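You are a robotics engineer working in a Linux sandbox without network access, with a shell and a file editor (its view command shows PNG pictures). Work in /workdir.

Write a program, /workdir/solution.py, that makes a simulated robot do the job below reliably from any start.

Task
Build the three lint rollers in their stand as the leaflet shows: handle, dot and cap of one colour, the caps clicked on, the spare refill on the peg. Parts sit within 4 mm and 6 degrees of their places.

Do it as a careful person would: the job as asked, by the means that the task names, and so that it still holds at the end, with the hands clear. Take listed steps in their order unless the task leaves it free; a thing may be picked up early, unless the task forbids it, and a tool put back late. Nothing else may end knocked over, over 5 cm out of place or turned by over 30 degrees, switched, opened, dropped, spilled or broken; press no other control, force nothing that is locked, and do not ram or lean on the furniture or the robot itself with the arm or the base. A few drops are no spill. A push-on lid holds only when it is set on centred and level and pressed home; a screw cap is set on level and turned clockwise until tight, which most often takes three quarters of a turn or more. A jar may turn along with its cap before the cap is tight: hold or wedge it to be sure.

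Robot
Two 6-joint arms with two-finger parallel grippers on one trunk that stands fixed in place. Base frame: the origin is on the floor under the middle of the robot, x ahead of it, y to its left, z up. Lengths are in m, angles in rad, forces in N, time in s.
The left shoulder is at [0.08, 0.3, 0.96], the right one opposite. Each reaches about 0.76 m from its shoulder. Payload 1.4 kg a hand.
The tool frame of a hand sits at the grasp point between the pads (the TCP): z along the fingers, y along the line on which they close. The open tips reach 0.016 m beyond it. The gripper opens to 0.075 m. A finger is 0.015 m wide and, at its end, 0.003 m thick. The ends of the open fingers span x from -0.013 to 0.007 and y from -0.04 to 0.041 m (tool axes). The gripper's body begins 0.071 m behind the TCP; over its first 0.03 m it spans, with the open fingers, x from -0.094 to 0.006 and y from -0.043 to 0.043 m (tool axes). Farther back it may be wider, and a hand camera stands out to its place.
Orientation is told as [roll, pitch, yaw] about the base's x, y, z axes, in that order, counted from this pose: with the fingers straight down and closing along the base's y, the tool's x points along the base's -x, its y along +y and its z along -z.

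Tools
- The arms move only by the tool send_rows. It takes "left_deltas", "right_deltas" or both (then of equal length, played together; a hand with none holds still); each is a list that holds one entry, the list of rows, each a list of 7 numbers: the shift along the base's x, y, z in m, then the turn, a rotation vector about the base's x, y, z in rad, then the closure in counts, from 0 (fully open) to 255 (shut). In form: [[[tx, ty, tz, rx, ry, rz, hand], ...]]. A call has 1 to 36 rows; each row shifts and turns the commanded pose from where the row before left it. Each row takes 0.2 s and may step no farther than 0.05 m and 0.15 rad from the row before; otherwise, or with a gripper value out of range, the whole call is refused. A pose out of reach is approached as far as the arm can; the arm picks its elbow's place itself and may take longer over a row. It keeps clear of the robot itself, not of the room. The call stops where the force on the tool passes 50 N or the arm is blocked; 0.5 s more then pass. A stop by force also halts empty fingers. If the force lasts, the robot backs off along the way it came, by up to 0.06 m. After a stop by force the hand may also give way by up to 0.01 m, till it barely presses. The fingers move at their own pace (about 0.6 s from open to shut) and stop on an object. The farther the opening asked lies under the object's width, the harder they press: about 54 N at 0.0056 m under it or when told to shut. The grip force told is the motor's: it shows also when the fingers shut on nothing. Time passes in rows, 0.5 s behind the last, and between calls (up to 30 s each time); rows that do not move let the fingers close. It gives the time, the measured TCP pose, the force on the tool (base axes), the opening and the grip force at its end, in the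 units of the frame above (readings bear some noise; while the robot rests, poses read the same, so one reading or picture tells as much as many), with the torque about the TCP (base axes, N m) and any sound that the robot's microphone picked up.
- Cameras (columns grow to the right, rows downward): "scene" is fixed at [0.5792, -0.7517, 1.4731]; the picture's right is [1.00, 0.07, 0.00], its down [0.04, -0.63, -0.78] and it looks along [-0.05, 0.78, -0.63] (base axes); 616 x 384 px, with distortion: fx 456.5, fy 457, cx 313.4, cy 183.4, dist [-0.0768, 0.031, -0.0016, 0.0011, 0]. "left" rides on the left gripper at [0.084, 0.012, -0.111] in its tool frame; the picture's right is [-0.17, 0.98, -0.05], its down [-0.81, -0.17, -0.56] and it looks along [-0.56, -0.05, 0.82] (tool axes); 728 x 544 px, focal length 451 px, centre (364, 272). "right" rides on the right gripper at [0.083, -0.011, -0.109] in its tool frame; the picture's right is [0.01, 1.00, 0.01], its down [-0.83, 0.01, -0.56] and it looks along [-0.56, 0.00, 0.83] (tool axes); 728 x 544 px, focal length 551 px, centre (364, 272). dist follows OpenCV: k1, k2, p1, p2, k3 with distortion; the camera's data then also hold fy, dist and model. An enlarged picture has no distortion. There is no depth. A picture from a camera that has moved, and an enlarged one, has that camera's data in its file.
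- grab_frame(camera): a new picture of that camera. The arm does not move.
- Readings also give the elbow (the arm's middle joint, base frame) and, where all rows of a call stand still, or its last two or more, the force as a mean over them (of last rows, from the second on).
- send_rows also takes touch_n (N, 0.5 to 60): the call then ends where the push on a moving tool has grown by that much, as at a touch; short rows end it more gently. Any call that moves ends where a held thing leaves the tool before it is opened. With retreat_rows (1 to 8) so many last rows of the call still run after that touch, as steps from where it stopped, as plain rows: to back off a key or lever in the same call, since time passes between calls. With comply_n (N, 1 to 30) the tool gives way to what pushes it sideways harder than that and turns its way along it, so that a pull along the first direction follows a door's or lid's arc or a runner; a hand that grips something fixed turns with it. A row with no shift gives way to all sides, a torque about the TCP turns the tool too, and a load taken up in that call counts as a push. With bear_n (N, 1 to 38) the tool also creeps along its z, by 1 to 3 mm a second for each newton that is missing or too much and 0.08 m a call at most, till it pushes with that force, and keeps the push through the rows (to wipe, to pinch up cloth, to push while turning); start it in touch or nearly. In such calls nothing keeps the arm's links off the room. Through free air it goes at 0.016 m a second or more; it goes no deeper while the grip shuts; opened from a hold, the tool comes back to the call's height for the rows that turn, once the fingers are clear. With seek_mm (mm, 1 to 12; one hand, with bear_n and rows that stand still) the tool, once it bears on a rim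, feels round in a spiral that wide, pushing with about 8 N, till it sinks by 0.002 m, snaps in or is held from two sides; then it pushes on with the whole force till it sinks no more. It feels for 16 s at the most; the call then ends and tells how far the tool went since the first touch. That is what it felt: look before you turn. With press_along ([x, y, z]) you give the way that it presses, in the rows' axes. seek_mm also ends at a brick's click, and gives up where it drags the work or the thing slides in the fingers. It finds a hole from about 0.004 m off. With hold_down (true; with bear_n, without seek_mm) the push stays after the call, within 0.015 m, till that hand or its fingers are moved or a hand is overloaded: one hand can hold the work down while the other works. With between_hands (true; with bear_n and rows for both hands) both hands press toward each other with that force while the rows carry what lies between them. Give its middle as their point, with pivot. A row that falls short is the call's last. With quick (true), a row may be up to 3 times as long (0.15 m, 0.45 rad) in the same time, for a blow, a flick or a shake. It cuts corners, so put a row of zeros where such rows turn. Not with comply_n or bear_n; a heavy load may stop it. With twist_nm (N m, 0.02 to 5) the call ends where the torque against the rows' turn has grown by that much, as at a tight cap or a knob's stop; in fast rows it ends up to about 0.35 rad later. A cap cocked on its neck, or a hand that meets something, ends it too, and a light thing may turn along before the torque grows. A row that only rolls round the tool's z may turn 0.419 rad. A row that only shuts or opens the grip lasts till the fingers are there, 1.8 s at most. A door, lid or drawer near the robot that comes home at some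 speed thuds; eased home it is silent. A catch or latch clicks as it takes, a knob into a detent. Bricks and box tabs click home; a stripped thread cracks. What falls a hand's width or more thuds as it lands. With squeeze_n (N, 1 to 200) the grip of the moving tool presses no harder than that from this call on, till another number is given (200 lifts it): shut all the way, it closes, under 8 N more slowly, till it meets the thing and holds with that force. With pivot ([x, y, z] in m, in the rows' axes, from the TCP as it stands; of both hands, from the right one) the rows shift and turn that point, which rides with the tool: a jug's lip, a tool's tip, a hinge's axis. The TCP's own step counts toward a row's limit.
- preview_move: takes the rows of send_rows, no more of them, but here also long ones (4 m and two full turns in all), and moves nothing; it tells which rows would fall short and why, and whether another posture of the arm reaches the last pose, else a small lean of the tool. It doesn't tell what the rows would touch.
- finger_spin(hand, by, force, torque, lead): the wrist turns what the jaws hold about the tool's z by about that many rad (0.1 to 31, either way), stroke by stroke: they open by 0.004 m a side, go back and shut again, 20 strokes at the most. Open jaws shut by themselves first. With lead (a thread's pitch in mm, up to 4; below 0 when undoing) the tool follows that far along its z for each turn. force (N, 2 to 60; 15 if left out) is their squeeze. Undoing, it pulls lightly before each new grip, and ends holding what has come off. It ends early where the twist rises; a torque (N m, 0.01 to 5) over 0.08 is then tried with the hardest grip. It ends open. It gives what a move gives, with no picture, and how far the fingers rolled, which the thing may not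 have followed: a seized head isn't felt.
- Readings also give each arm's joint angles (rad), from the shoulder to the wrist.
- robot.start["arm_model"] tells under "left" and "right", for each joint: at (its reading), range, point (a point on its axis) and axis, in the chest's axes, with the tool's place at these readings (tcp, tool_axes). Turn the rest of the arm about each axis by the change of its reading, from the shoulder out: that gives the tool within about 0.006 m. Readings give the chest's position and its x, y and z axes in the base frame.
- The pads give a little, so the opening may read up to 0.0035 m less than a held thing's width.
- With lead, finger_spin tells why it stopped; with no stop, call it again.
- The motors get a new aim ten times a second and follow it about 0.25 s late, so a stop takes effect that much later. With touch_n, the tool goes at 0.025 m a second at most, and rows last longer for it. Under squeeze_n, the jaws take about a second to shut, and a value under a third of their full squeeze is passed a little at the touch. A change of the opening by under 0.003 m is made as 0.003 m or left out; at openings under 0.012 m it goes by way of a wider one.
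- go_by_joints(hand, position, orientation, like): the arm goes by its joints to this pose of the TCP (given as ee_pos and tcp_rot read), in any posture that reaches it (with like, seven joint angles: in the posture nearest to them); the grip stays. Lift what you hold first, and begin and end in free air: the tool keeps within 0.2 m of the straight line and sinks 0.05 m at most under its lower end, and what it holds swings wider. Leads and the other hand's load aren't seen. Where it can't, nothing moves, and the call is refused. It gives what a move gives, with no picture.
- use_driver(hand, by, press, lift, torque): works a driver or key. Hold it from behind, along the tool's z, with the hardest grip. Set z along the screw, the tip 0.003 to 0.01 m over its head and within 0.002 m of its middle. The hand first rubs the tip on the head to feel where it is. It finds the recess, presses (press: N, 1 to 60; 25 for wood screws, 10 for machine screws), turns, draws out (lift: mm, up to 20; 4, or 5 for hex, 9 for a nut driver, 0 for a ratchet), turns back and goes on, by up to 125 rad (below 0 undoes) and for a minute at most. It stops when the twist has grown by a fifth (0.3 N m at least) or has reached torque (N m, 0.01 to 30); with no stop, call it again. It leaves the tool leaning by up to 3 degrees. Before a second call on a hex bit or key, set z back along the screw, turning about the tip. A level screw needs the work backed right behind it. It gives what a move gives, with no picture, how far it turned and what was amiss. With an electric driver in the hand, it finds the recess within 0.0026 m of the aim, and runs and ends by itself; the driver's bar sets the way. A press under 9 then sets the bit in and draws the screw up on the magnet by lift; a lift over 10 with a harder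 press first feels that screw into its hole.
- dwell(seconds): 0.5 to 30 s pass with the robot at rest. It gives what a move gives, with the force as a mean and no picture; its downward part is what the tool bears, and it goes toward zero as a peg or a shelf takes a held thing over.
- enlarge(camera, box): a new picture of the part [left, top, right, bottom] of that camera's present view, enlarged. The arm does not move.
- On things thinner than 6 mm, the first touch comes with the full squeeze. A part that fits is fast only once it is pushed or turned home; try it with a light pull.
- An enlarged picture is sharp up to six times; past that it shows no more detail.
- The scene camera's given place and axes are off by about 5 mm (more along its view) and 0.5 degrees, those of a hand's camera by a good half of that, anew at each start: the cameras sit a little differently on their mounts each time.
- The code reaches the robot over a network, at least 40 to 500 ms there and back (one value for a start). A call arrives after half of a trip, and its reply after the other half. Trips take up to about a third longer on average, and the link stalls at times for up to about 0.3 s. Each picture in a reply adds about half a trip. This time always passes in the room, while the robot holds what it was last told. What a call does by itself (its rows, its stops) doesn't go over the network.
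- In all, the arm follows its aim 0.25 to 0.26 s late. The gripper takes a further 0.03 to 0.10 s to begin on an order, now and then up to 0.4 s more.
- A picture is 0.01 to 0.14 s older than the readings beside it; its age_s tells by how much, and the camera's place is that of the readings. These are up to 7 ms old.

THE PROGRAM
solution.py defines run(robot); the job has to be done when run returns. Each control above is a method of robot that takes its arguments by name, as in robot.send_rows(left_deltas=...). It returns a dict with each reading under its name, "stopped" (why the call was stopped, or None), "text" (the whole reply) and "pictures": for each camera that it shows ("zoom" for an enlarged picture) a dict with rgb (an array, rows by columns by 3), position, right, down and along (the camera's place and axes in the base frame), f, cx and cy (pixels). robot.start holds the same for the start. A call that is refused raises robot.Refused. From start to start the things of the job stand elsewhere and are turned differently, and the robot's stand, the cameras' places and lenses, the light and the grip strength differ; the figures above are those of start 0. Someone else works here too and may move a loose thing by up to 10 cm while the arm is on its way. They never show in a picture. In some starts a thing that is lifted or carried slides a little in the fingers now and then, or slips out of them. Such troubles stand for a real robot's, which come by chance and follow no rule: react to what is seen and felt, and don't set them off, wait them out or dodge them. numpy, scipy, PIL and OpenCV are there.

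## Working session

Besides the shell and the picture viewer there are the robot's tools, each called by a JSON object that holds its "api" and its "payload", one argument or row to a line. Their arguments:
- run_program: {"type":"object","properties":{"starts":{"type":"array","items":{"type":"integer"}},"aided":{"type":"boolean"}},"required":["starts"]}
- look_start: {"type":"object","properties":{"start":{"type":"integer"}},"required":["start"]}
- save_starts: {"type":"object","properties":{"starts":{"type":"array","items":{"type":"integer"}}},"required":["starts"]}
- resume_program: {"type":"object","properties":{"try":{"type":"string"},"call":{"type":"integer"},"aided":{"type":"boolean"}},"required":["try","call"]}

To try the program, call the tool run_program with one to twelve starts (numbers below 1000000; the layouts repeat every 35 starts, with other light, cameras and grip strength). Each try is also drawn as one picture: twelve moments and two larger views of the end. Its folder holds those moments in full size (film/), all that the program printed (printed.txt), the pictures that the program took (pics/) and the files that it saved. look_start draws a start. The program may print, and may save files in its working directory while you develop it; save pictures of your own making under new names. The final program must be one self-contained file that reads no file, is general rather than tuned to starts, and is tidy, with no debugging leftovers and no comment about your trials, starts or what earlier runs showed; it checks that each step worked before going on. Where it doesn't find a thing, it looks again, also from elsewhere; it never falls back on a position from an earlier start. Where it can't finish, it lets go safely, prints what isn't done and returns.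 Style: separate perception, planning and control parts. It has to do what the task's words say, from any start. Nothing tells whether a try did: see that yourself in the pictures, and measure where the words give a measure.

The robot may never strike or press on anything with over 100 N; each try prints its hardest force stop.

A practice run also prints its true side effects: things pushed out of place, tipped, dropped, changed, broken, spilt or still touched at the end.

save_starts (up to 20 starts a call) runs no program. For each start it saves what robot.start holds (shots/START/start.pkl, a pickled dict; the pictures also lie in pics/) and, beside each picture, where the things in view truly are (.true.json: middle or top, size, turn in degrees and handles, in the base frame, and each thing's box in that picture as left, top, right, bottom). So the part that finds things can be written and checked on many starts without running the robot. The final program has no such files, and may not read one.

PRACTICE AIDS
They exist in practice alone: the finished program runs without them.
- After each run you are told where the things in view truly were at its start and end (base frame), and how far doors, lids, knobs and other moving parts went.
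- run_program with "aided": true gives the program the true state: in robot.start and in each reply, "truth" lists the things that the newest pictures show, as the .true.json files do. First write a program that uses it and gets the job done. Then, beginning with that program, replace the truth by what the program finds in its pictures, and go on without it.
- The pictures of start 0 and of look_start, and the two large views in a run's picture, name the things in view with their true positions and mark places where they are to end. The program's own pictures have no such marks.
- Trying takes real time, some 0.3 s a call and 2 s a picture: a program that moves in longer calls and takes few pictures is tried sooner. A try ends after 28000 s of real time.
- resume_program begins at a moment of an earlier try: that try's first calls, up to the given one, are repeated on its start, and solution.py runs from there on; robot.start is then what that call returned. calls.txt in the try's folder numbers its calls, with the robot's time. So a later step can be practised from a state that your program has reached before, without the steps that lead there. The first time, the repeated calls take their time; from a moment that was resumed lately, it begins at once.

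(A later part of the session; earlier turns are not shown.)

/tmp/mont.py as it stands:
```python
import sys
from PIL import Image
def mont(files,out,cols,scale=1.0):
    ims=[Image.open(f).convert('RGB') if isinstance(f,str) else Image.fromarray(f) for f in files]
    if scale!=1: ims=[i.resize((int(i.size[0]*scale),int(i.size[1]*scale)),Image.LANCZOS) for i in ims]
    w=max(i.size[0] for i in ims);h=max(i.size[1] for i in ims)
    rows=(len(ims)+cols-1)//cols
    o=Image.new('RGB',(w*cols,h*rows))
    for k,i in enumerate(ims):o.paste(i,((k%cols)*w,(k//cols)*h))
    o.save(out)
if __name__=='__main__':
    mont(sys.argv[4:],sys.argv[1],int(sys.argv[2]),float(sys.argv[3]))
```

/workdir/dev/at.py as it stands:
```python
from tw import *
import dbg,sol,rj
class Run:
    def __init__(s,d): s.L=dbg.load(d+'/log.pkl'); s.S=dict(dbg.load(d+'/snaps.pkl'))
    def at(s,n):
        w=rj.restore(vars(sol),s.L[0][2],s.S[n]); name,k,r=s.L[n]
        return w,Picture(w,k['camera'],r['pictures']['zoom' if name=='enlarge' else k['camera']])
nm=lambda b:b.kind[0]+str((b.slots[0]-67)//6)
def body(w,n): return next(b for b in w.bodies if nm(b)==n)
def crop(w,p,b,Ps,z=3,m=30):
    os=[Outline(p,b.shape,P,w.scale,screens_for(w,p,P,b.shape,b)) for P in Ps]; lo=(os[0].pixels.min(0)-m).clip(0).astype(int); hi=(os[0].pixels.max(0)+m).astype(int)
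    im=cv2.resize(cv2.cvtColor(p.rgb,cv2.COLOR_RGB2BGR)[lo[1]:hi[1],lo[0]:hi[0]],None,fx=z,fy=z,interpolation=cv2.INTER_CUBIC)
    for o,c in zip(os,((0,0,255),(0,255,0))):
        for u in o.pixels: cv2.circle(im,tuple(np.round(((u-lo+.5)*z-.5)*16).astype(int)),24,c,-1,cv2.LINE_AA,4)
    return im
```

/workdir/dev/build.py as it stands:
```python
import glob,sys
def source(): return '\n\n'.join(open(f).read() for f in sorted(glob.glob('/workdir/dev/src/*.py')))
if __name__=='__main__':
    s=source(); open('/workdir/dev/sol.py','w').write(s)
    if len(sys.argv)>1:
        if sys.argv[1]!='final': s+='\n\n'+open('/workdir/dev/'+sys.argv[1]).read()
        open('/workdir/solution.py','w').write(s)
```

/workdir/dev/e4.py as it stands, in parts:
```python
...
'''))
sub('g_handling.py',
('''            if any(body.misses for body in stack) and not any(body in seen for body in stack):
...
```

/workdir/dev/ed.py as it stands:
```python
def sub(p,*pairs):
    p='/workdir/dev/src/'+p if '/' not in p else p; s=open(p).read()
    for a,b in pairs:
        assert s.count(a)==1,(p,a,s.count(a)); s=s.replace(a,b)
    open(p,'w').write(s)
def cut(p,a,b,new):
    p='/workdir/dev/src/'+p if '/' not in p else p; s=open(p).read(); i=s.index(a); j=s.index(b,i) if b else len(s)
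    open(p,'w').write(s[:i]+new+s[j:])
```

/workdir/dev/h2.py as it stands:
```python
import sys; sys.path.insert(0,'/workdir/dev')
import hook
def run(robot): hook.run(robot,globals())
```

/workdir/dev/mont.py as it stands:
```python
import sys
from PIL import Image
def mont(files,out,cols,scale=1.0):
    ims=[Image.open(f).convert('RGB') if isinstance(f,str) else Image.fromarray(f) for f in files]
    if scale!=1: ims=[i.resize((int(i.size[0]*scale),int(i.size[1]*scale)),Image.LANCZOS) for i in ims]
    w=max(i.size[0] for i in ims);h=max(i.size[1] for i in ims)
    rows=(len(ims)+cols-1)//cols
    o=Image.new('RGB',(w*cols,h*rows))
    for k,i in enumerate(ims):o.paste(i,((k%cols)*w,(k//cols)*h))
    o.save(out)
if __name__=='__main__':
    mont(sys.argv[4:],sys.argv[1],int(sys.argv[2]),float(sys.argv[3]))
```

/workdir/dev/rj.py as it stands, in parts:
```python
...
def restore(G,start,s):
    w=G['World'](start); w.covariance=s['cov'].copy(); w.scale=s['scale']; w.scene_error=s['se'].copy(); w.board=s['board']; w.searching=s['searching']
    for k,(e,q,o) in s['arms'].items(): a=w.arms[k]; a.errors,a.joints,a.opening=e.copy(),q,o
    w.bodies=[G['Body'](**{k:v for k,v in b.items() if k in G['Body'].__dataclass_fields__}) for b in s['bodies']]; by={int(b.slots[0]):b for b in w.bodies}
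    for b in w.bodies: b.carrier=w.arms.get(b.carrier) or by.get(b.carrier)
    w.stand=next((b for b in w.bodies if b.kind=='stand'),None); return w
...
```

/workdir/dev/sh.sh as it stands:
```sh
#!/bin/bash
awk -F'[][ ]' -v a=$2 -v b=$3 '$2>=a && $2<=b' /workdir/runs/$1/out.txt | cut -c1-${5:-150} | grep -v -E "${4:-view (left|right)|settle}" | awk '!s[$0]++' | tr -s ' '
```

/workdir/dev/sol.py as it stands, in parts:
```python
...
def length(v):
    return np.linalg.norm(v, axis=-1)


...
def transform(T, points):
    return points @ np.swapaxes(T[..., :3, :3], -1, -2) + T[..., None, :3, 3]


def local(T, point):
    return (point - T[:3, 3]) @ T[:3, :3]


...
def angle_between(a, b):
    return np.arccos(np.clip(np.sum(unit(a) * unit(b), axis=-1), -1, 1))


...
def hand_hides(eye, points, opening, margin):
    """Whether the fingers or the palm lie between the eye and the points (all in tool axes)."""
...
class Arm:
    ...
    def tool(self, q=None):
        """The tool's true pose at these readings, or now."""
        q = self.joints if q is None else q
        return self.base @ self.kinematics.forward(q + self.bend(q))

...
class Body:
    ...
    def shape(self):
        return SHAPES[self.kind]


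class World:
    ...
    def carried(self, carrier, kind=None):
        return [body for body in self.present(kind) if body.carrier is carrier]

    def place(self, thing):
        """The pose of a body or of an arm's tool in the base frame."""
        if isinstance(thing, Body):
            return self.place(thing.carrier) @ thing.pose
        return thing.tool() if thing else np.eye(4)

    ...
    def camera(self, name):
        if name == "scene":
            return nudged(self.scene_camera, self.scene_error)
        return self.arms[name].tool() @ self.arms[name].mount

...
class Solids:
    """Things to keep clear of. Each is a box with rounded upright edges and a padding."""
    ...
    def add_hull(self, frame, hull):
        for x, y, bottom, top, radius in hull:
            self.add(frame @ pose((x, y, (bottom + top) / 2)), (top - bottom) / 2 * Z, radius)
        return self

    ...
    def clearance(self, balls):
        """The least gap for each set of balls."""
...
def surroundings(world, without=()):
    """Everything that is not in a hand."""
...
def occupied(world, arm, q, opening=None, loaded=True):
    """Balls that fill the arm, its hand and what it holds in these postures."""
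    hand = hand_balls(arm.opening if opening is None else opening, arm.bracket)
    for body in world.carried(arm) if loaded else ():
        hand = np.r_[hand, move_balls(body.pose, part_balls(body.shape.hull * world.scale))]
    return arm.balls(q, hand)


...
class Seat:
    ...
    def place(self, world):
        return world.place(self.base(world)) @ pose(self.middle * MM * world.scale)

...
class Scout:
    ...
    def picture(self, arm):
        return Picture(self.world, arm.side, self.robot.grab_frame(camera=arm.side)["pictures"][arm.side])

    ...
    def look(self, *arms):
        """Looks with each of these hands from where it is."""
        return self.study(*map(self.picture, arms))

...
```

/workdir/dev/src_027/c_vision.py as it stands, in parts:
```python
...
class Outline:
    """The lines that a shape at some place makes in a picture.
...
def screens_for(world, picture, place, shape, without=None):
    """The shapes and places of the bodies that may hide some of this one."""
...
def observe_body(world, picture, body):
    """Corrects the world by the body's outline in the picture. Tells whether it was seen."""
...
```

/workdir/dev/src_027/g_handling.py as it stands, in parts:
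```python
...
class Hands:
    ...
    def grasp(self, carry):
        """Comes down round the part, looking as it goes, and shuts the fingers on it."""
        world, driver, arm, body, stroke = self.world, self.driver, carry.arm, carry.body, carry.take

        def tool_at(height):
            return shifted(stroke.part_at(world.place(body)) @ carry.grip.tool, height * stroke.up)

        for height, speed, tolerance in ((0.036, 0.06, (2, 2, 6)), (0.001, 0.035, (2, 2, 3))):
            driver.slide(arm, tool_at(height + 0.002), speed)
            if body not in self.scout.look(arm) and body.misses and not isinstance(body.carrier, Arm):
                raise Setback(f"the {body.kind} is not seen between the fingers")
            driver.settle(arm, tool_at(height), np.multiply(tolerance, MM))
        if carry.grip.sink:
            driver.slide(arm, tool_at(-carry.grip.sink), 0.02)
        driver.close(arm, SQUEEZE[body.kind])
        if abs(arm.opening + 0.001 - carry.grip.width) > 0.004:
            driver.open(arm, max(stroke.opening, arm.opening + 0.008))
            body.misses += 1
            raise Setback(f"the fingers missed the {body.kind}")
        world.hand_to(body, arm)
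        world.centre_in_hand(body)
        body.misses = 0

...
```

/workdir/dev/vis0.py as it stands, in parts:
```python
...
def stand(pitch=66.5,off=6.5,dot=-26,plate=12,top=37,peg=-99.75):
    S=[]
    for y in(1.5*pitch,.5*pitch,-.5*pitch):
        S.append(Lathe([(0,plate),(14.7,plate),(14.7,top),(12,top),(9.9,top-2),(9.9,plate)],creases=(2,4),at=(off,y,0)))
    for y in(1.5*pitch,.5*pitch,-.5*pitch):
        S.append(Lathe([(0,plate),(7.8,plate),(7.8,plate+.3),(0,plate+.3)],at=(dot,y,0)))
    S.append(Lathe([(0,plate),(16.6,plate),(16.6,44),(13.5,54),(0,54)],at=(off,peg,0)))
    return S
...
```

View /workdir/runs/027_start114/film.png

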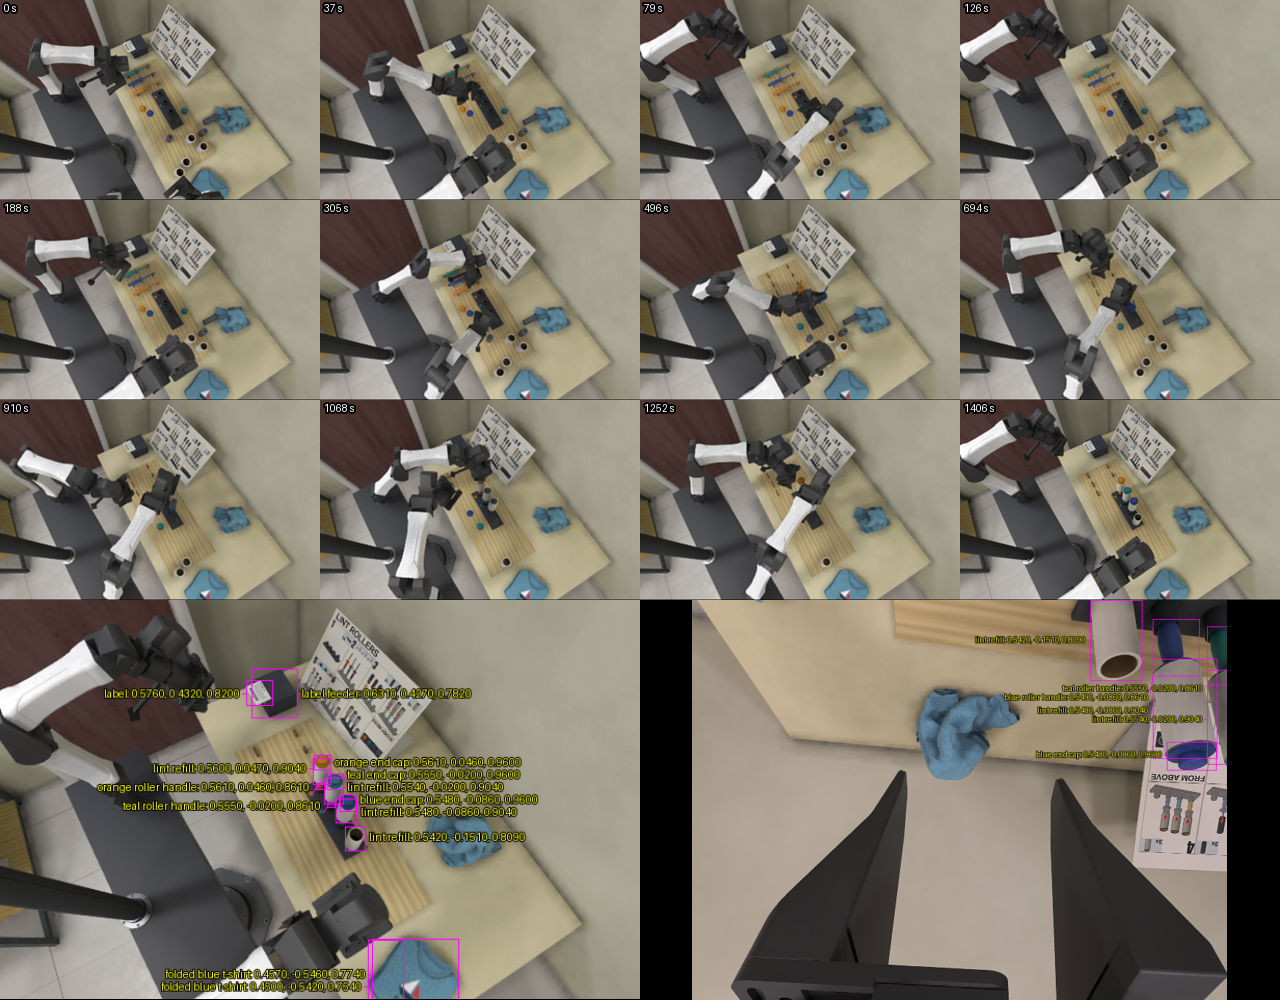

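```bash
cd /workdir; grep -E "found" runs/027_start115/out.txt | cut -c1-500; dev/sh.sh 027_start115 348 420 "travel|view|settle|offset" 150 | head -80; grep -n "c13" runs/027_start115/out.txt | head -20 | cut -c1-140
```

```text
[65 210s] found s0[ 0.612 -0.102  0.754] r1[ 0.598 -0.412  0.803] r2[ 0.531 -0.269  0.802] r3[ 0.478 -0.424  0.802] r4[ 0.743 -0.323  0.8  ] d5[ 0.645 -0.279  0.803] d6[ 0.525 -0.345  0.802] d7[ 0.731 -0.463  0.798] h8[0.578 0.078 0.779] h9[0.583 0.149 0.779] h10[0.587 0.221 0.779] c11[0.489 0.033 0.761] c12[ 0.487 -0.102  0.761] c13[ 0.736 -0.188  0.761] missing [] scale 0.991
[352 1100s] pic scene s0 c13
[352 1100s] pic right c13 MOVED c13:8.1mm,0.1d
[352 1100s] PRINT the left cap: the cap has shifted
[352 1100s] plan c13 right cost 8.0 take 3.9 put 4.0 pitch 27 h 11 rel 0.0 GOAL
[356 1110s] pic scene s0 h10 c13
[356 1110s] pic right c13
[356 1110s] grasp 
[357 1114s] slide [ 4.1 -1.2 12.1] F [-8.4, -0.5, 0.5]
[358 1114s] pic right c13
[360 1122s] slide [-0.9 -2.2 -4.1] F [-2.7, -0.2, -0.5]
[361 1122s] pic right MISS c13:0.38
[362 1126s] slide [ 0.8 -0.3 0.4] F [-8.7, -1.3, 0.0]
[362 1126s] PRINT the left cap: the cap is not seen between the fingers
[362 1126s] is_there c13
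[364 1133s] pic right s0 h10 r2 c13 MOVED c13:4.7mm,0.3d
[364 1133s] plan c13 right cost 13.5 take 9.4 put 4.0 pitch 27 h 11 rel 0.0 GOAL
[368 1143s] pic scene s0 c13 MOVED c13:3.8mm,0.1d
[368 1143s] pic right MISS c13:0.54
[368 1143s] is_there c13
[370 1151s] pic right s0 h10 r2 c13
[371 1158s] grasp 
[372 1162s] slide [-0.3 -0.2 4.3] F [-2.2, -0.8, 0.1]
[373 1162s] pic right MISS c13:0.44
[374 1165s] slide [-2.5 0.3 -3.9] F [-4.5, -0.2, -0.4]
[374 1165s] PRINT the left cap: the cap is not seen between the fingers
[374 1165s] is_there c13
[376 1172s] pic right s0 h10 r2 c13
[376 1172s] plan c13 right cost 18.6 take 14.6 put 4.0 pitch 27 h 11 rel 0.0 GOAL
[380 1183s] pic scene s0 c13
[380 1183s] pic right c13 MOVED c13:8.2mm,0.3d
[380 1183s] PRINT the left cap: the cap has shifted
[380 1183s] plan c13 right cost 11.9 take 7.6 put 4.3 pitch 24 h 10 rel 0.0 GOAL
[384 1194s] pic scene s0 c13
[384 1194s] pic right c13
[384 1194s] grasp 
[385 1198s] slide [2.4 0.2 0.9] F [5.4, 0.1, 0.3]
[386 1198s] pic right c13
[388 1206s] slide [ 1.8 -0.8 0.4] F [5.0, 0.1, 0.4]
[389 1206s] pic right MISS c13:0.52
[390 1210s] slide [-0.5 -0.8 -1.6] F [-6.0, 0.9, -0.3]
[390 1210s] PRINT the left cap: the cap is not seen between the fingers
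[390 1210s] is_there c13
[392 1215s] pic right s0 h10 r2 c13 MOVED c13:4.9mm,0.3d
[392 1215s] plan c13 right cost 16.7 take 12.7 put 4.0 pitch 27 h 11 rel 0.0 GOAL
[396 1226s] pic scene s0 h10 c13 MOVED c13:4.1mm,0.1d
[396 1226s] pic right MISS c13:0.47
[396 1226s] is_there c13
[398 1233s] pic right s0 h10 r2 c13
[399 1241s] grasp 
[400 1244s] slide [4.5 0.2 6.7] F [-5.9, -0.7, 1.0]
[401 1244s] pic right MISS c13:0.28
[402 1248s] slide [-0.2 0.5 2.1] F [-2.5, 0.0, 0.0]
[402 1248s] PRINT the left cap: the cap is not seen between the fingers
[402 1248s] is_there c13
[404 1255s] pic right s0 h10 r2 c13
[404 1255s] plan c13 right cost 22.2 take 18.2 put 4.0 pitch 27 h 11 rel 0.0 GOAL
[408 1266s] pic scene s0 c13
[408 1266s] pic right 
[408 1266s] grasp 
[409 1270s] slide [ 1.2 2.7 10.7] F [4.0, 0.6, 0.1]
[410 1270s] pic right c13 MOVED c13:8.7mm,0.3d
[414 1285s] slide [1.5 0.7 1.7] F [11.4, 1.4, -2.3]
[415 1285s] pic right 
[417 1292s] slide [ 1.2 -0.1 2.4] F [-6.4, -1.0, 0.6]
[418 1294s] close 0.0231 53.2
[419 1298s] slide [ 0.7 -1.1 -0.5] F [-6.9, -1.1, 0.4]
[420 1298s] pic right c13
[420 1298s] plan c13 right cost 5.1 take None put 5.1 pitch 25 h 9 rel 0.0 GOAL
92:[65 210s] found s0[ 0.612 -0.102  0.754] r1[ 0.598 -0.412  0.803] r2[ 0.531 -0.269  0.802] r3[ 0.478 -0.424  0.802] r4[ 0.743 -0.323  0.8
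97:[69 251s]    pic left s0 h8 h9 c13
107:[77 268s]    pic left s0 h8 h9 c13
132:[99 357s]    pic left s0 h9 h10 r4 d5 c11 c12 c13
134:[101 362s]    pic left s0 h8 h9 h10 r4 d5 c11 c12 c13 err [-1.2 -0.2]
177:[131 453s]    pic right s0 h8 h9 h10 r2 d5 c11 c12 c13 err [-1.2  0.5]
187:[138 473s]    pic right s0 h8 h9 h10 r2 d5 c11 c12 c13
212:[159 536s]    pic right s0 h8 h9 h10 r2 r4 d5 c11 c12 c13 err [-1.2  0.2]
214:[161 543s]    pic right s0 h8 h9 h10 r2 r4 d5 c11 c12 c13 err [-0.4 -0.3]
217:[163 549s]    pic right s0 h8 h9 h10 r2 r4 d5 c11 c12 c13 err [-0.2 -0.2]
227:[169 568s]    pic right s0 h8 h9 h10 r2 r4 d5 c11 c12 c13
273:[206 680s]    pic scene s0 r1 r2 r3 r4 d5 d6 c11 c12 c13 MOVED r1:1.1mm,3.3d
312:[236 764s]    pic scene s0 r1 r2 r3 r4 d6 c13
391:[293 933s]    pic scene s0 r2 r3 r4 c13
430:[320 1011s]    pic scene s0 h10 r2 r3 c12 c13
465:[347 1087s]   plan c13 right cost 15.8 take 11.5 put 4.3 pitch 24 h 10 rel 0.0 GOAL
467:[352 1100s]    pic scene s0 c13
468:[352 1100s]    pic right c13 MOVED c13:8.1mm,0.1d
470:[352 1100s]   plan c13 right cost 8.0 take 3.9 put 4.0 pitch 27 h 11 rel 0.0 GOAL
472:[356 1110s]    pic scene s0 h10 c13
```

```bash
cd /workdir/runs/027_start115/ov; python3 /workdir/dev/mont.py /workdir/dev/m115.png 3 0.6 0352.jpg 0358.jpg 0361.jpg 0364.jpg 0368.jpg 0373.jpg 0380.jpg 0389.jpg 0415.jpg
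```

```text
(no output)
```

View /workdir/dev/m115.png

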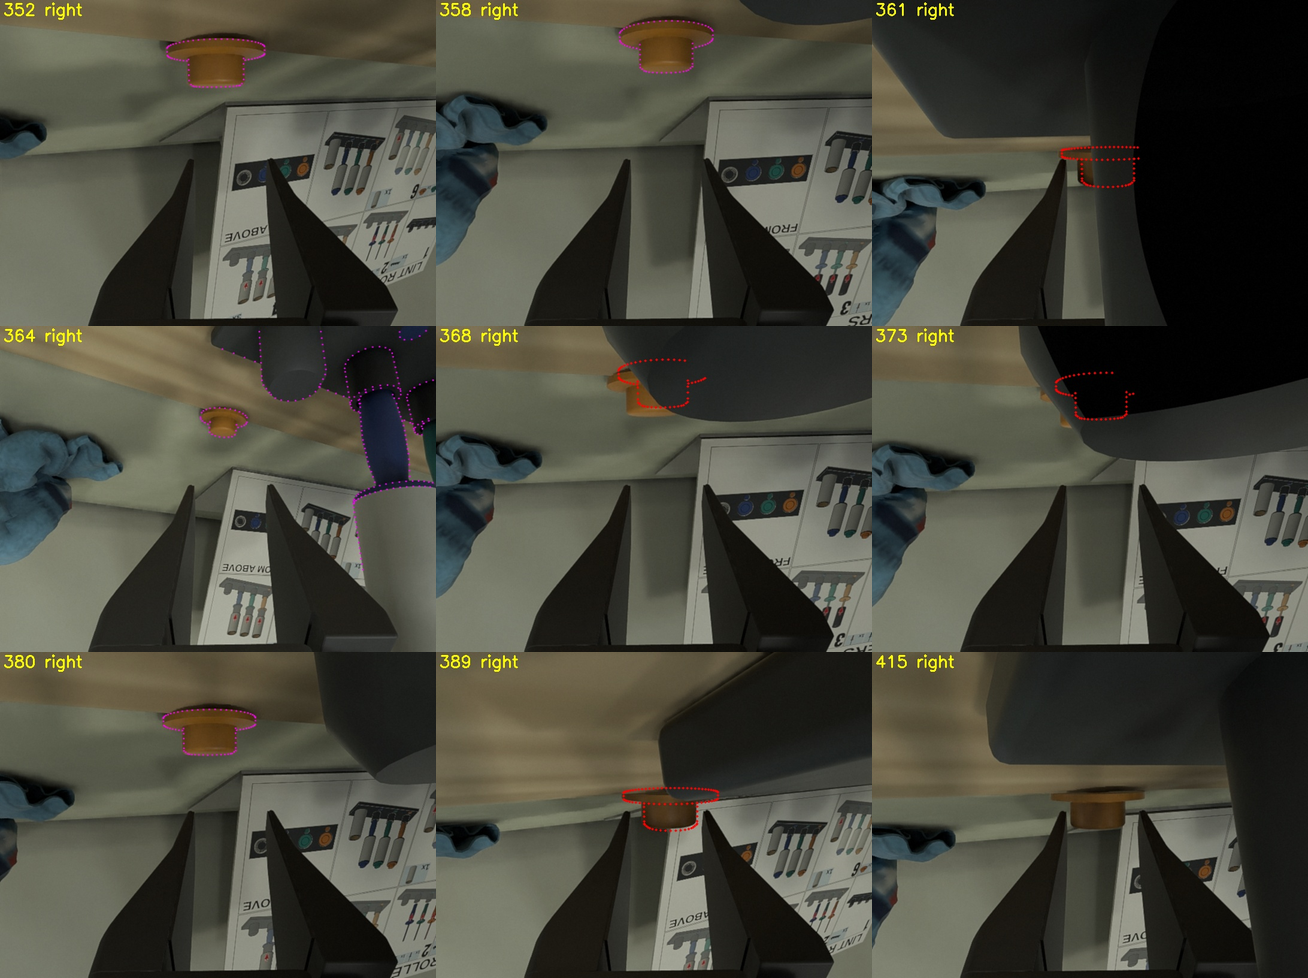

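```bash
cd /workdir; sed -n 1,228p dev/src/c_vision.py
```

```text
# ======================================================================================================
# Perception: pictures
# ======================================================================================================

def sample(image, pixels):
    return cv2.remap(image, pixels.astype(np.float32), None, cv2.INTER_LINEAR, borderMode=cv2.BORDER_CONSTANT)


class Picture:
    """An undistorted picture, with the camera's and the arms' places when it was taken."""

    def __init__(self, world, camera, data):
        self.camera, self.rgb = camera, np.asarray(data["rgb"], np.uint8)
        self.focal, self.centre = data["f"], np.array([data["cx"], data["cy"]]) - 0.5
        if data.get("dist") is not None:
            lens, ideal = (np.array([[self.focal, 0, self.centre[0]], [0, focal, self.centre[1]], [0, 0, 1]])
                           for focal in (data.get("fy", self.focal), self.focal))
            self.rgb = cv2.undistort(self.rgb, lens, np.array(data["dist"]), None, ideal)
        self.size = np.array(self.rgb.shape[1::-1])
        self.logs = np.log(cv2.GaussianBlur(self.rgb.astype(np.float32), (0, 0), 0.7) + 25)
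        self.fields = {}
        self.locate(world)

    def locate(self, world):
        self.pose = world.camera(self.camera)
        self.eye = self.pose[:3, 3]
        self.hands = [(arm.tool(), arm.opening) for arm in world.arms.values()]
        self.balls = np.concatenate([arm.balls(arm.joints, hand_balls(0, arm.bracket)[2 * len(FINGER_BALLS):])
                                     for side, arm in world.arms.items() if side != self.camera])

    def project(self, points):
        """Pixels, depths, and whether each point is in the picture."""
        seen = local(self.pose, points)
        depth = np.maximum(seen[..., 2], 1e-3)
        pixels = self.focal * seen[..., :2] / depth[..., None] + self.centre
        return pixels, depth, (depth > 0.03) & np.all((pixels > 4) & (pixels < self.size - 5), axis=-1)

    def rays(self, pixels):
        return np.c_[(pixels - self.centre) / self.focal, np.ones(len(pixels))] @ self.pose[:3, :3].T

    def robot_hides(self, points):
        rays, centres = points - self.eye, self.balls[:, :3] - self.eye
        along = (unit(rays) @ centres.T).clip(0, length(rays)[:, None])
        hidden = (length(centres - along[..., None] * unit(rays)[:, None]) < self.balls[:, 3] + 0.003).any(axis=1)
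        for tool, opening in self.hands:
            hidden |= hand_hides(local(tool, self.eye), local(tool, points), opening, 0.002)
        return hidden

    def edge_match(self, pixels, normals, level):
        """From 1 for a clear edge across each normal to -1 for one along it, with 2 ** level pixels of blur."""
        if level not in self.fields:
            image = self.logs - 0.6 * self.logs.mean(axis=2, keepdims=True)
            for _ in range(level):
                image = cv2.pyrDown(image)
            gx, gy = cv2.Scharr(image, -1, 1, 0) / 32, cv2.Scharr(image, -1, 0, 1) / 32
            xx, yy, xy = ((a * b).sum(axis=2) for a, b in ((gx, gx), (gy, gy), (gx, gy)))
            self.fields[level] = np.dstack([xx - yy, 2 * xy]) / (xx + yy + 0.018 ** 2)[..., None]
        found, (nx, ny) = sample(self.fields[level], pixels / 2 ** level), np.moveaxis(normals, -1, 0)
        return found[..., 0] * (nx * nx - ny * ny) + found[..., 1] * 2 * nx * ny

    def nearest_edges(self, pixels, normals, reach):
        """Offset and contrast of the likeliest edge along each normal."""
        steps = np.arange(-np.ceil(reach) - 2, np.ceil(reach) + 2.1, 0.5)
        line = pixels[:, None] + steps[:, None] * normals[:, None]
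        colours = np.mean([np.exp(sample(self.logs, line + k * normals[:, None, ::-1] * [-1, 1]))
                           for k in (-1.5, 0, 1.5)], axis=0)
        change = colours[:, 2:] - colours[:, :-2]
        change = length(change - 0.5 * change.mean(axis=2, keepdims=True))
        before, middle, after = change[:, :-2], change[:, 1:-1], change[:, 2:]
        contrast = np.where((middle >= before) & (middle > after), middle / colours[:, 2:-2].mean(axis=2), 0)
        offsets = steps[2:-2] + (0.25 * (before - after) / np.minimum(before - 2 * middle + after, -1e-6)).clip(-1, 1)
        best = np.arange(len(pixels)), (contrast / (contrast + 0.06) * np.exp(-(offsets / reach) ** 2)).argmax(axis=1)
        return offsets[best], contrast[best]


class Outline:
    """The lines that a shape at some place makes in a picture.

    They move with eight numbers: the shape's twist, a change of its scale and a swelling in pixels.
    """

    def __init__(self, picture, shape, place, scale, screens=None, spacing=5):
        eye = local(place, picture.eye) / scale
        step = max(0.0015, spacing * length(eye) / picture.focal)
        points, tangents, normals = np.concatenate([surface.contour(eye, step) for surface in shape.surfaces], axis=1)
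        keep = ~np.any([surface.hides(eye, points + 2e-4 * normals) for surface in shape.surfaces], axis=0)
        levers, tangents, normals = (vectors[keep] @ place[:3, :3].T for vectors in (points * scale, tangents, normals))
        pixels, depths, keep = picture.project(place[:3, 3] + levers)
        if screens is None:
            keep[:] = True
        else:
            points = place[:3, 3] + levers + 5e-4 * normals
            keep &= ~picture.robot_hides(points)
            for other, frame in screens:
                for surface in other.surfaces:
                    keep &= ~surface.hides(local(frame, picture.eye) / scale, local(frame, points) / scale)
        self.share = keep.mean()
        self.levers, self.pixels, depths = levers[keep], pixels[keep], depths[keep, None, None]
        axes = picture.pose[:3, :3].T
        flow = (picture.focal * axes[:2] - (self.pixels - picture.centre)[..., None] * axes[2]) / depths
        across = unit(np.einsum("nij,nj->ni", flow, tangents[keep]))[:, ::-1] * [1, -1]
        self.normals = across * np.where(np.einsum("ni,nij,nj->n", across, flow, normals[keep]) < 0, -1, 1)[:, None]
        self.is_rim = abs(np.sum(normals[keep] * unit(picture.eye - place[:3, 3] - self.levers), axis=1)) < 0.2
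        self.motion = np.dstack([flow, np.cross(self.levers[:, None], flow),
                                 np.einsum("nij,nj->ni", flow, self.levers / scale), self.normals])
        self.slopes = np.einsum("ni,nij->nj", self.normals, self.motion)

    def __len__(self):
        return len(self.pixels)


@dataclass
class Sighting:
    """A fitted outline as a measurement of its eight numbers (see World.update)."""
    information: np.ndarray
    pull: np.ndarray
    quality: float  # the part of the outline that lies on edges
    share: float  # the part of the outline that is in view
    colour: np.ndarray

    def posterior(self, covariance):
        covariance = np.linalg.solve(np.eye(8) + covariance @ self.information, covariance)
        return covariance @ self.pull, covariance

    def blurred(self, noise):
        factor = np.linalg.inv(np.eye(8) + self.information @ noise)
        return replace(self, information=factor @ self.information, pull=factor @ self.pull)

    def evidence(self, covariance):
        return (self.pull @ self.posterior(covariance)[0]
                - np.linalg.slogdet(np.eye(8) + covariance @ self.information)[1]) / 2


def coarse_fit(picture, outline, covariance):
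    """The likeliest move of the outline, by random search from blurred to sharp edges."""
    random, pick = np.random.default_rng(0), slice(None, None, 1 + len(outline) // 90)
    pixels, normals, motion = outline.pixels[pick], outline.normals[pick], outline.motion[pick]
    metric, precision = outline.slopes.T @ outline.slopes / len(outline), np.linalg.inv(covariance)
    top = int(np.clip(np.log2(np.sqrt(np.trace(metric @ covariance))) - 0.5, 1, 3))
    moves, proposal = np.zeros((1, 8)), 1.5 * covariance
    for level in [top, *range(top, 0, -1), 1, 0]:
        steps = random.normal(size=(1500 if len(moves) == 1 else 400, 8)) @ np.linalg.cholesky(proposal).T
        moves = np.r_[moves, np.resize(moves, steps.shape) + steps * random.uniform(0.2, 1, (len(steps), 1))]
        match = picture.edge_match(pixels + np.tensordot(moves, motion, (1, 2)), normals, level).mean(axis=1)
        moves = moves[np.argsort(0.004 * np.sum(moves @ precision * moves, axis=1) - match)[:20]]
        proposal = np.linalg.inv(3 * precision + metric / (0.5 * 2 ** level) ** 2)
    return moves[0]


MODEL_NOISE = np.diag(np.r_[spread(0.2, 0.15), 0.004, 0.4] ** 2)
FEWEST_POINTS = 14


def fine_fit(picture, shape, place, scale, covariance, screens, move):
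    """Draws the outline, moved by so much, onto the nearest edges."""
    for reach in (4, 2.5, 1.5):
        outline = Outline(picture, shape, nudged(place, move[:6]), scale + move[6], screens)
        if len(outline) < FEWEST_POINTS:
            return None
        pixels = outline.pixels + move[7] * outline.normals
        offsets, contrast = picture.nearest_edges(pixels, outline.normals, reach)
        match = picture.edge_match((pixels + offsets[:, None] * outline.normals)[None], outline.normals, 0)[0]
        targets = offsets + outline.slopes @ move
        for tolerance in reach * np.array([0.7, 0.5, 0.35, 0.35]):
            near = 1 / (1 + ((targets - outline.slopes @ move) / tolerance) ** 2) ** 2
            weights = near * (match > 0) * contrast ** 2 / (contrast ** 2 + 0.04 ** 2) / 0.5 ** 2
            information, pull = outline.slopes.T * weights @ outline.slopes, outline.slopes.T * weights @ targets
            move = np.linalg.solve(np.linalg.inv(covariance) + information, pull)
    quality = np.mean((abs(targets - outline.slopes @ move) < 1) & (match > 0.15))
    inner = (pixels - 2.2 * outline.normals)[outline.is_rim if outline.is_rim.sum() > 5 else slice(None)]
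    colour = np.median(sample(picture.rgb, inner[None])[0], axis=0)
    return Sighting(information, pull, quality, outline.share, colour).blurred(MODEL_NOISE)


def fit(picture, shape, place, scale, covariance, screens):
    """Fits the shape at this place or, failing that, near it. None if too little of it would be in view."""
    covariance = covariance + MODEL_NOISE
    outline = Outline(picture, shape, place, scale, screens)
    if len(outline) < FEWEST_POINTS or outline.share < 0.15:
        return None
    sightings = [fine_fit(picture, shape, place, scale, covariance, screens, np.zeros(8))]
    if not sightings[0] or sightings[0].quality < 0.9:
        sightings.append(fine_fit(picture, shape, place, scale, covariance, screens,
                                  coarse_fit(picture, outline, covariance)))
    return max(filter(None, sightings), key=lambda found: found.quality + 0.04 * (found is sightings[0]), default=None)


def screens_for(world, picture, place, shape, without=None):
    """The shapes and places of the bodies that may hide some of this one."""
    screens, towards = [], place[:3, 3] - picture.eye
    for body in world.present():
        frame = world.place(body)
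        other = frame[:3, 3] - picture.eye
        span = 1.2 * (shape.reach / length(towards) + body.shape.reach / length(other))
        if body is not without and angle_between(towards, other) < span:
            screens.append((body.shape, frame))
    return screens


def tint_of(colours):
    """The colour without its brightness."""
    logs = np.log(np.asarray(colours, np.float32) + 25)
    return logs - logs.mean(axis=-1, keepdims=True)


def may_be(kind, colours):
    """Whether a part of this kind can have these colours, under any light."""
    strength, brightness = length(tint_of(colours)), np.mean(colours, axis=-1)
    if kind in ("handle", "cap"):
        return (strength > 0.14) | (brightness < 90)
    return (strength < 0.32) & (brightness > 50 if kind == "refill" else brightness < 140)


def slack_of(body):
    """How far a body may have shifted unnoticed."""
    if body.kind == "stand":
        return spread((3, 3, 0.3), (0.1, 0.1, 1))
    return spread(4, 5) if isinstance(body.carrier, Arm) else spread(2, 2)


def is_in_view(world, picture, body):
    """False for a body that is outside the picture, and for a drum that is inside its refill."""
    if body.kind == "drum" and isinstance(body.carrier, Body) and world.carried(body.carrier, "refill"):
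        return False
    pixel, depth, _ = picture.project(world.place(body)[:3, 3])
    return np.all(abs(pixel - picture.size / 2) < picture.size / 2 + picture.focal * body.shape.reach / depth)
```

```bash
cd /workdir/dev; export OMP_NUM_THREADS=1 OPENBLAS_NUM_THREADS=1; python3 - <<'E'
from ed import *
sub('c_vision.py',
('''        if body is not without and angle_between(towards, other) < span:
''','''        if body is not without and (angle_between(towards, other) < span or length(other) < 1.5 * body.shape.reach):
'''))
E
python3 build.py; cat > t5.py <<'E'
from at import *
R=Run('../runs/027_start115')
for n in (352,356,358,361,364,368,370,373,380,384,386,389,396,401,408,410,415,420):
    w,p=R.at(n); b=body(w,'c13'); m=b.misses; P=w.place(b); o=Outline(p,b.shape,P,w.scale,screens_for(w,p,P,b.shape,b))
    a=w.arms['right']; cl=Solids().add_hull(w.stand.pose,w.stand.shape.hull*w.scale).clearance(occupied(w,a,a.joints)); c2=surroundings(w,[b]).clearance(occupied(w,a,a.joints,loaded=False))
    T=[t for t in R.L[n][2].get('truth',[]) if t['name'] in('orange end cap','roller stand')]
    print(n,p.camera,'share %.2f'%o.share,observe_body(w,p,b),b.misses-m,'clear %.4f %.4f'%(cl,c2),w.place(b)[:3,3],[(t['name'][:8],t['centre'],t.get('tilt')) for t in T])
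E
python3 t5.py
```

```text
352 right share 1.00 True 0 clear 0.0299 0.0138 [ 0.729  -0.1925  0.766 ] [('orange e', [0.721, -0.191, 0.76], 14), ('roller s', [0.602, -0.105, 0.78], 0)]
356 right share 1.00 True 0 clear 0.0195 0.0142 [ 0.7302 -0.1921  0.7677] [('orange e', [0.721, -0.191, 0.76], 14), ('roller s', [0.602, -0.105, 0.78], 0)]
358 right share 1.00 True 0 clear 0.0169 0.0092 [ 0.7301 -0.1923  0.7679] [('orange e', [0.721, -0.191, 0.76], 14), ('roller s', [0.602, -0.105, 0.78], 0)]
361 right share 0.81 False 1 clear 0.0053 0.0045 [ 0.7301 -0.1923  0.7679] [('orange e', [0.721, -0.191, 0.76], 14), ('roller s', [0.602, -0.105, 0.78], 0)]
364 right share 1.00 True -1 clear 0.0300 0.0289 [ 0.7303 -0.1919  0.7674] [('orange e', [0.721, -0.191, 0.76], 14), ('roller s', [0.602, -0.105, 0.78], 0)]
368 right share 0.85 False 1 clear 0.0135 0.0135 [ 0.7326 -0.1876  0.7628] [('orange e', [0.721, -0.191, 0.76], 14), ('roller s', [0.602, -0.105, 0.78], 0)]
370 right share 1.00 True -1 clear 0.0300 0.0300 [ 0.7327 -0.1876  0.7627] [('orange e', [0.721, -0.191, 0.76], 14), ('roller s', [0.602, -0.105, 0.78], 0)]
373 right share 0.74 False 1 clear 0.0085 0.0085 [ 0.7327 -0.1875  0.7627] [('orange e', [0.721, -0.191, 0.76], 14), ('roller s', [0.602, -0.105, 0.78], 0)]
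380 right share 1.00 True 0 clear 0.0185 0.0154 [ 0.7305 -0.1935  0.7675] [('orange e', [0.721, -0.191, 0.76], 14), ('roller s', [0.602, -0.105, 0.78], 0)]
384 right share 1.00 True 0 clear 0.0300 0.0138 [ 0.7301 -0.1925  0.7682] [('orange e', [0.721, -0.191, 0.76], 14), ('roller s', [0.602, -0.105, 0.78], 0)]
386 right share 1.00 True 0 clear 0.0300 0.0147 [ 0.73   -0.1926  0.7683] [('orange e', [0.721, -0.191, 0.76], 14), ('roller s', [0.602, -0.105, 0.78], 0)]
389 right share 1.00 False 1 clear 0.0248 0.0058 [ 0.73   -0.1926  0.7683] [('orange e', [0.721, -0.191, 0.76], 14), ('roller s', [0.602, -0.105, 0.78], 0)]
396 right share 0.75 False 1 clear 0.0126 0.0126 [ 0.7327 -0.1878  0.7628] [('orange e', [0.721, -0.191, 0.76], 14), ('roller s', [0.602, -0.105, 0.78], 0)]
401 right share 0.81 False 1 clear 0.0041 0.0041 [ 0.7328 -0.1877  0.7627] [('orange e', [0.721, -0.191, 0.76], 14), ('roller s', [0.602, -0.105, 0.78], 0)]
408 right share 1.00 False 0 clear 0.0194 0.0151 [ 0.7329 -0.1876  0.7627] [('orange e', [0.721, -0.191, 0.76], 14), ('roller s', [0.602, -0.105, 0.78], 0)]
410 right share 1.00 True 0 clear 0.0166 0.0120 [ 0.7294 -0.1934  0.7681] [('orange e', [0.721, -0.191, 0.76], 14), ('roller s', [0.602, -0.105, 0.78], 0)]
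415 right share 1.00 False 0 clear 0.0184 0.0097 [ 0.7294 -0.1934  0.7681] [('orange e', [0.721, -0.191, 0.76], 14), ('roller s', [0.602, -0.105, 0.78], 0)]
420 right share 0.86 True 0 clear 0.0240 0.0121 [ 0.7308 -0.1975  0.811 ] [('orange e', [0.723, -0.191, 0.802], 14), ('roller s', [0.602, -0.105, 0.78], 0)]
```

```bash
cd /workdir/dev; export OMP_NUM_THREADS=1 OPENBLAS_NUM_THREADS=1; python3 - <<'E'
from ed import *
sub('g_handling.py',
('''            if body not in self.scout.look(arm) and body.misses and not isinstance(body.carrier, Arm):
''','''            has_to_show = height > carry.grip.sink and not isinstance(body.carrier, Arm)
            if body not in self.scout.look(arm) and body.misses and has_to_show:
'''))
E
python3 build.py; cat > lf.py <<'E'
"""best view of the leaflet in each run"""
from at import *
import glob
tiles=[]
for d in sys.argv[2:]:
    R=Run(d); best=(-9,None)
    for n in R.S:
        if n<=0 or R.L[n][0]!='grab_frame' or R.S[n]['board'] is None: continue
        w=rj.restore(vars(sol),R.L[0][2],R.S[n]); cam=R.L[n][1]['camera']; data=R.L[n][2]['pictures'][cam]
        C=transform(w.board,np.array([[.24,.5,.3],[.24,-.06,.3],[.15,-.06,0],[.15,.5,0]]))
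        G=np.array([C[0]+a*(C[1]-C[0])+b*(C[3]-C[0]) for a in np.linspace(0,1,9) for b in np.linspace(0,1,7)])
        s=local(w.camera(cam),G); u=data['f']*s[:,:2]/s[:,2:].clip(.01)+(364,272)
        ok=((u>0)&(u<(728,544))).all(1)&~hand_hides(local(w.arms[cam].tool(),w.camera(cam)[:3,3]),local(w.arms[cam].tool(),G),w.arms[cam].opening,0)
        sc=ok.mean()-.3*len(w.carried(w.arms[cam]))-.01*sum(isinstance(b.carrier,Body) for b in w.bodies)
        if sc>best[0]: s=local(w.camera(cam),C); best=sc,n,data,data['f']*s[:,:2]/s[:,2:].clip(.01)+(364,272)
    _,n,data,u=best; H=cv2.getPerspectiveTransform(np.float32(u),np.float32([[20,20],[500,20],[500,290],[20,290]]))
    im=cv2.warpPerspective(np.asarray(data['rgb'],np.uint8)[...,::-1],H,(520,310)); cv2.putText(im,f'{d[-8:]} {n}',(5,20),0,.6,(0,255,255),2); tiles.append(im)
while len(tiles)%3: tiles.append(tiles[0]*0)
cv2.imwrite(sys.argv[1],np.vstack([np.hstack(tiles[i:i+3]) for i in range(0,len(tiles),3)]))
E
python3 lf.py lf.png ../runs/027_*
```

```text
(no output)
```

View /workdir/dev/lf.png

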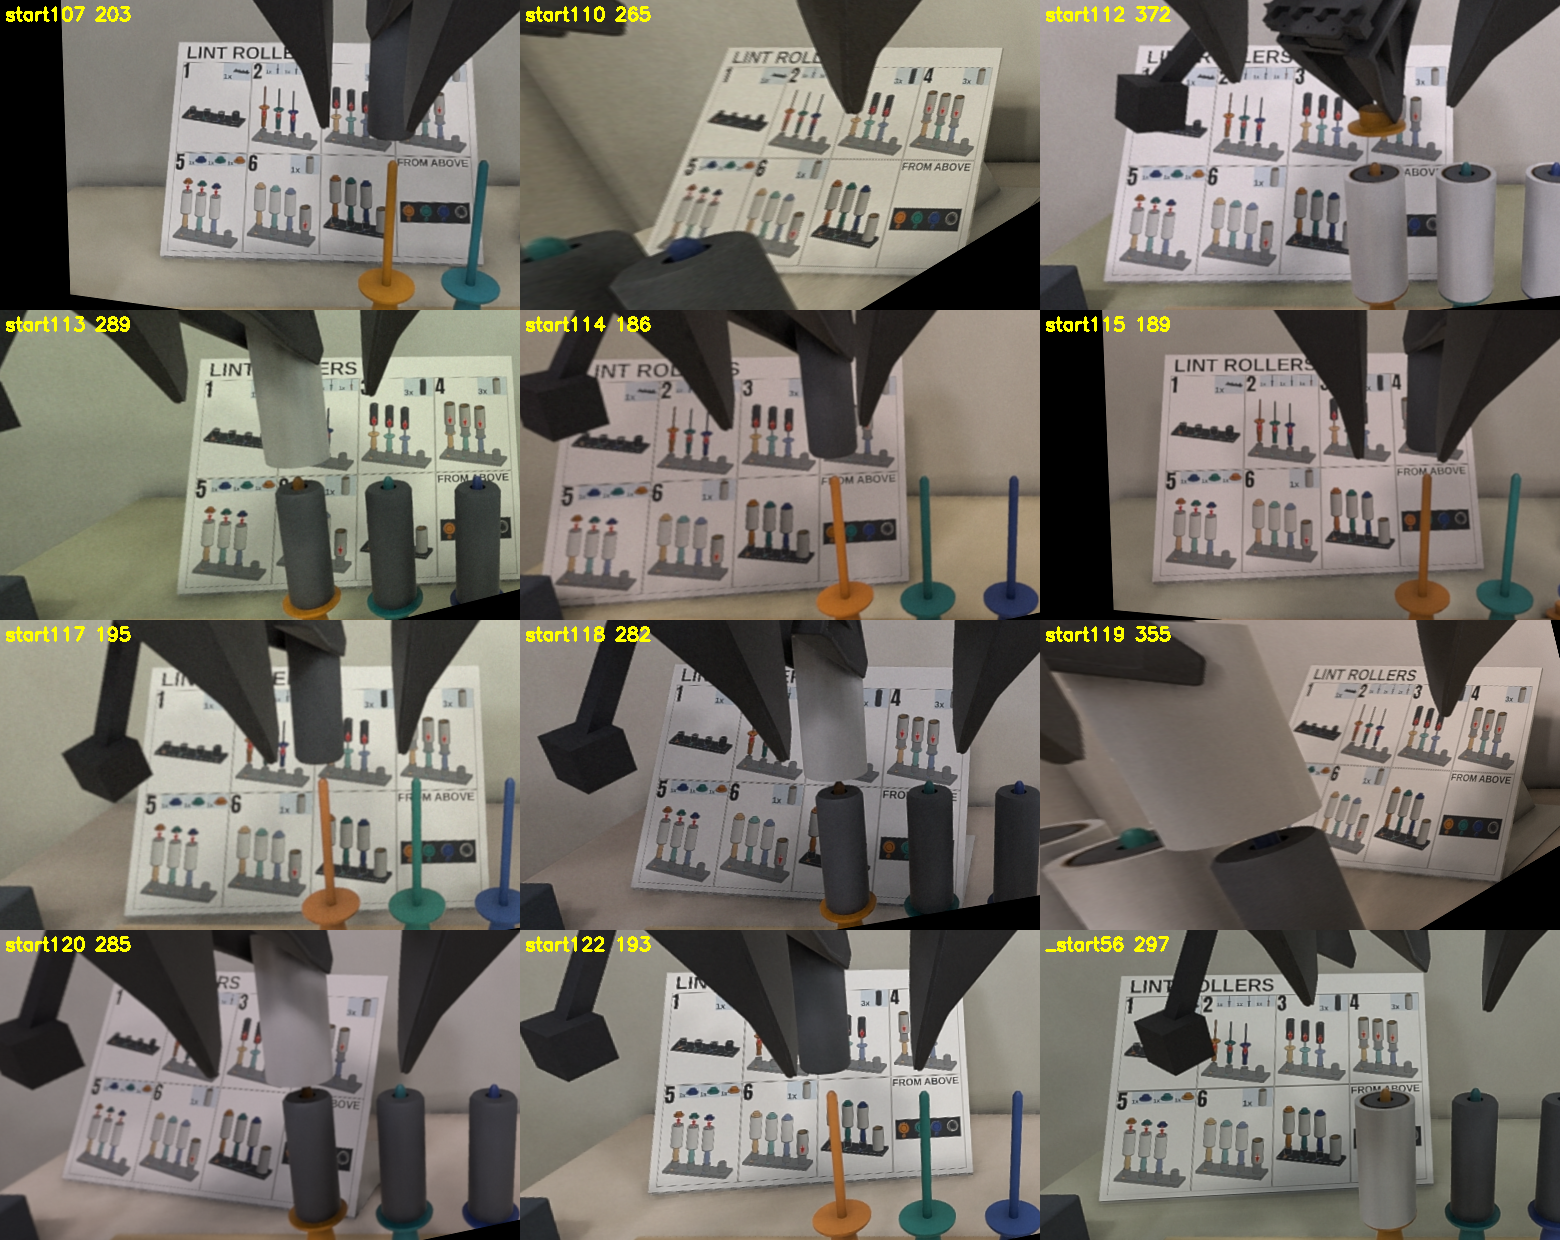

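```bash
cd /workdir/dev; python3 build.py h2.py; cp -r src src_028
```

```text
(no output)
```

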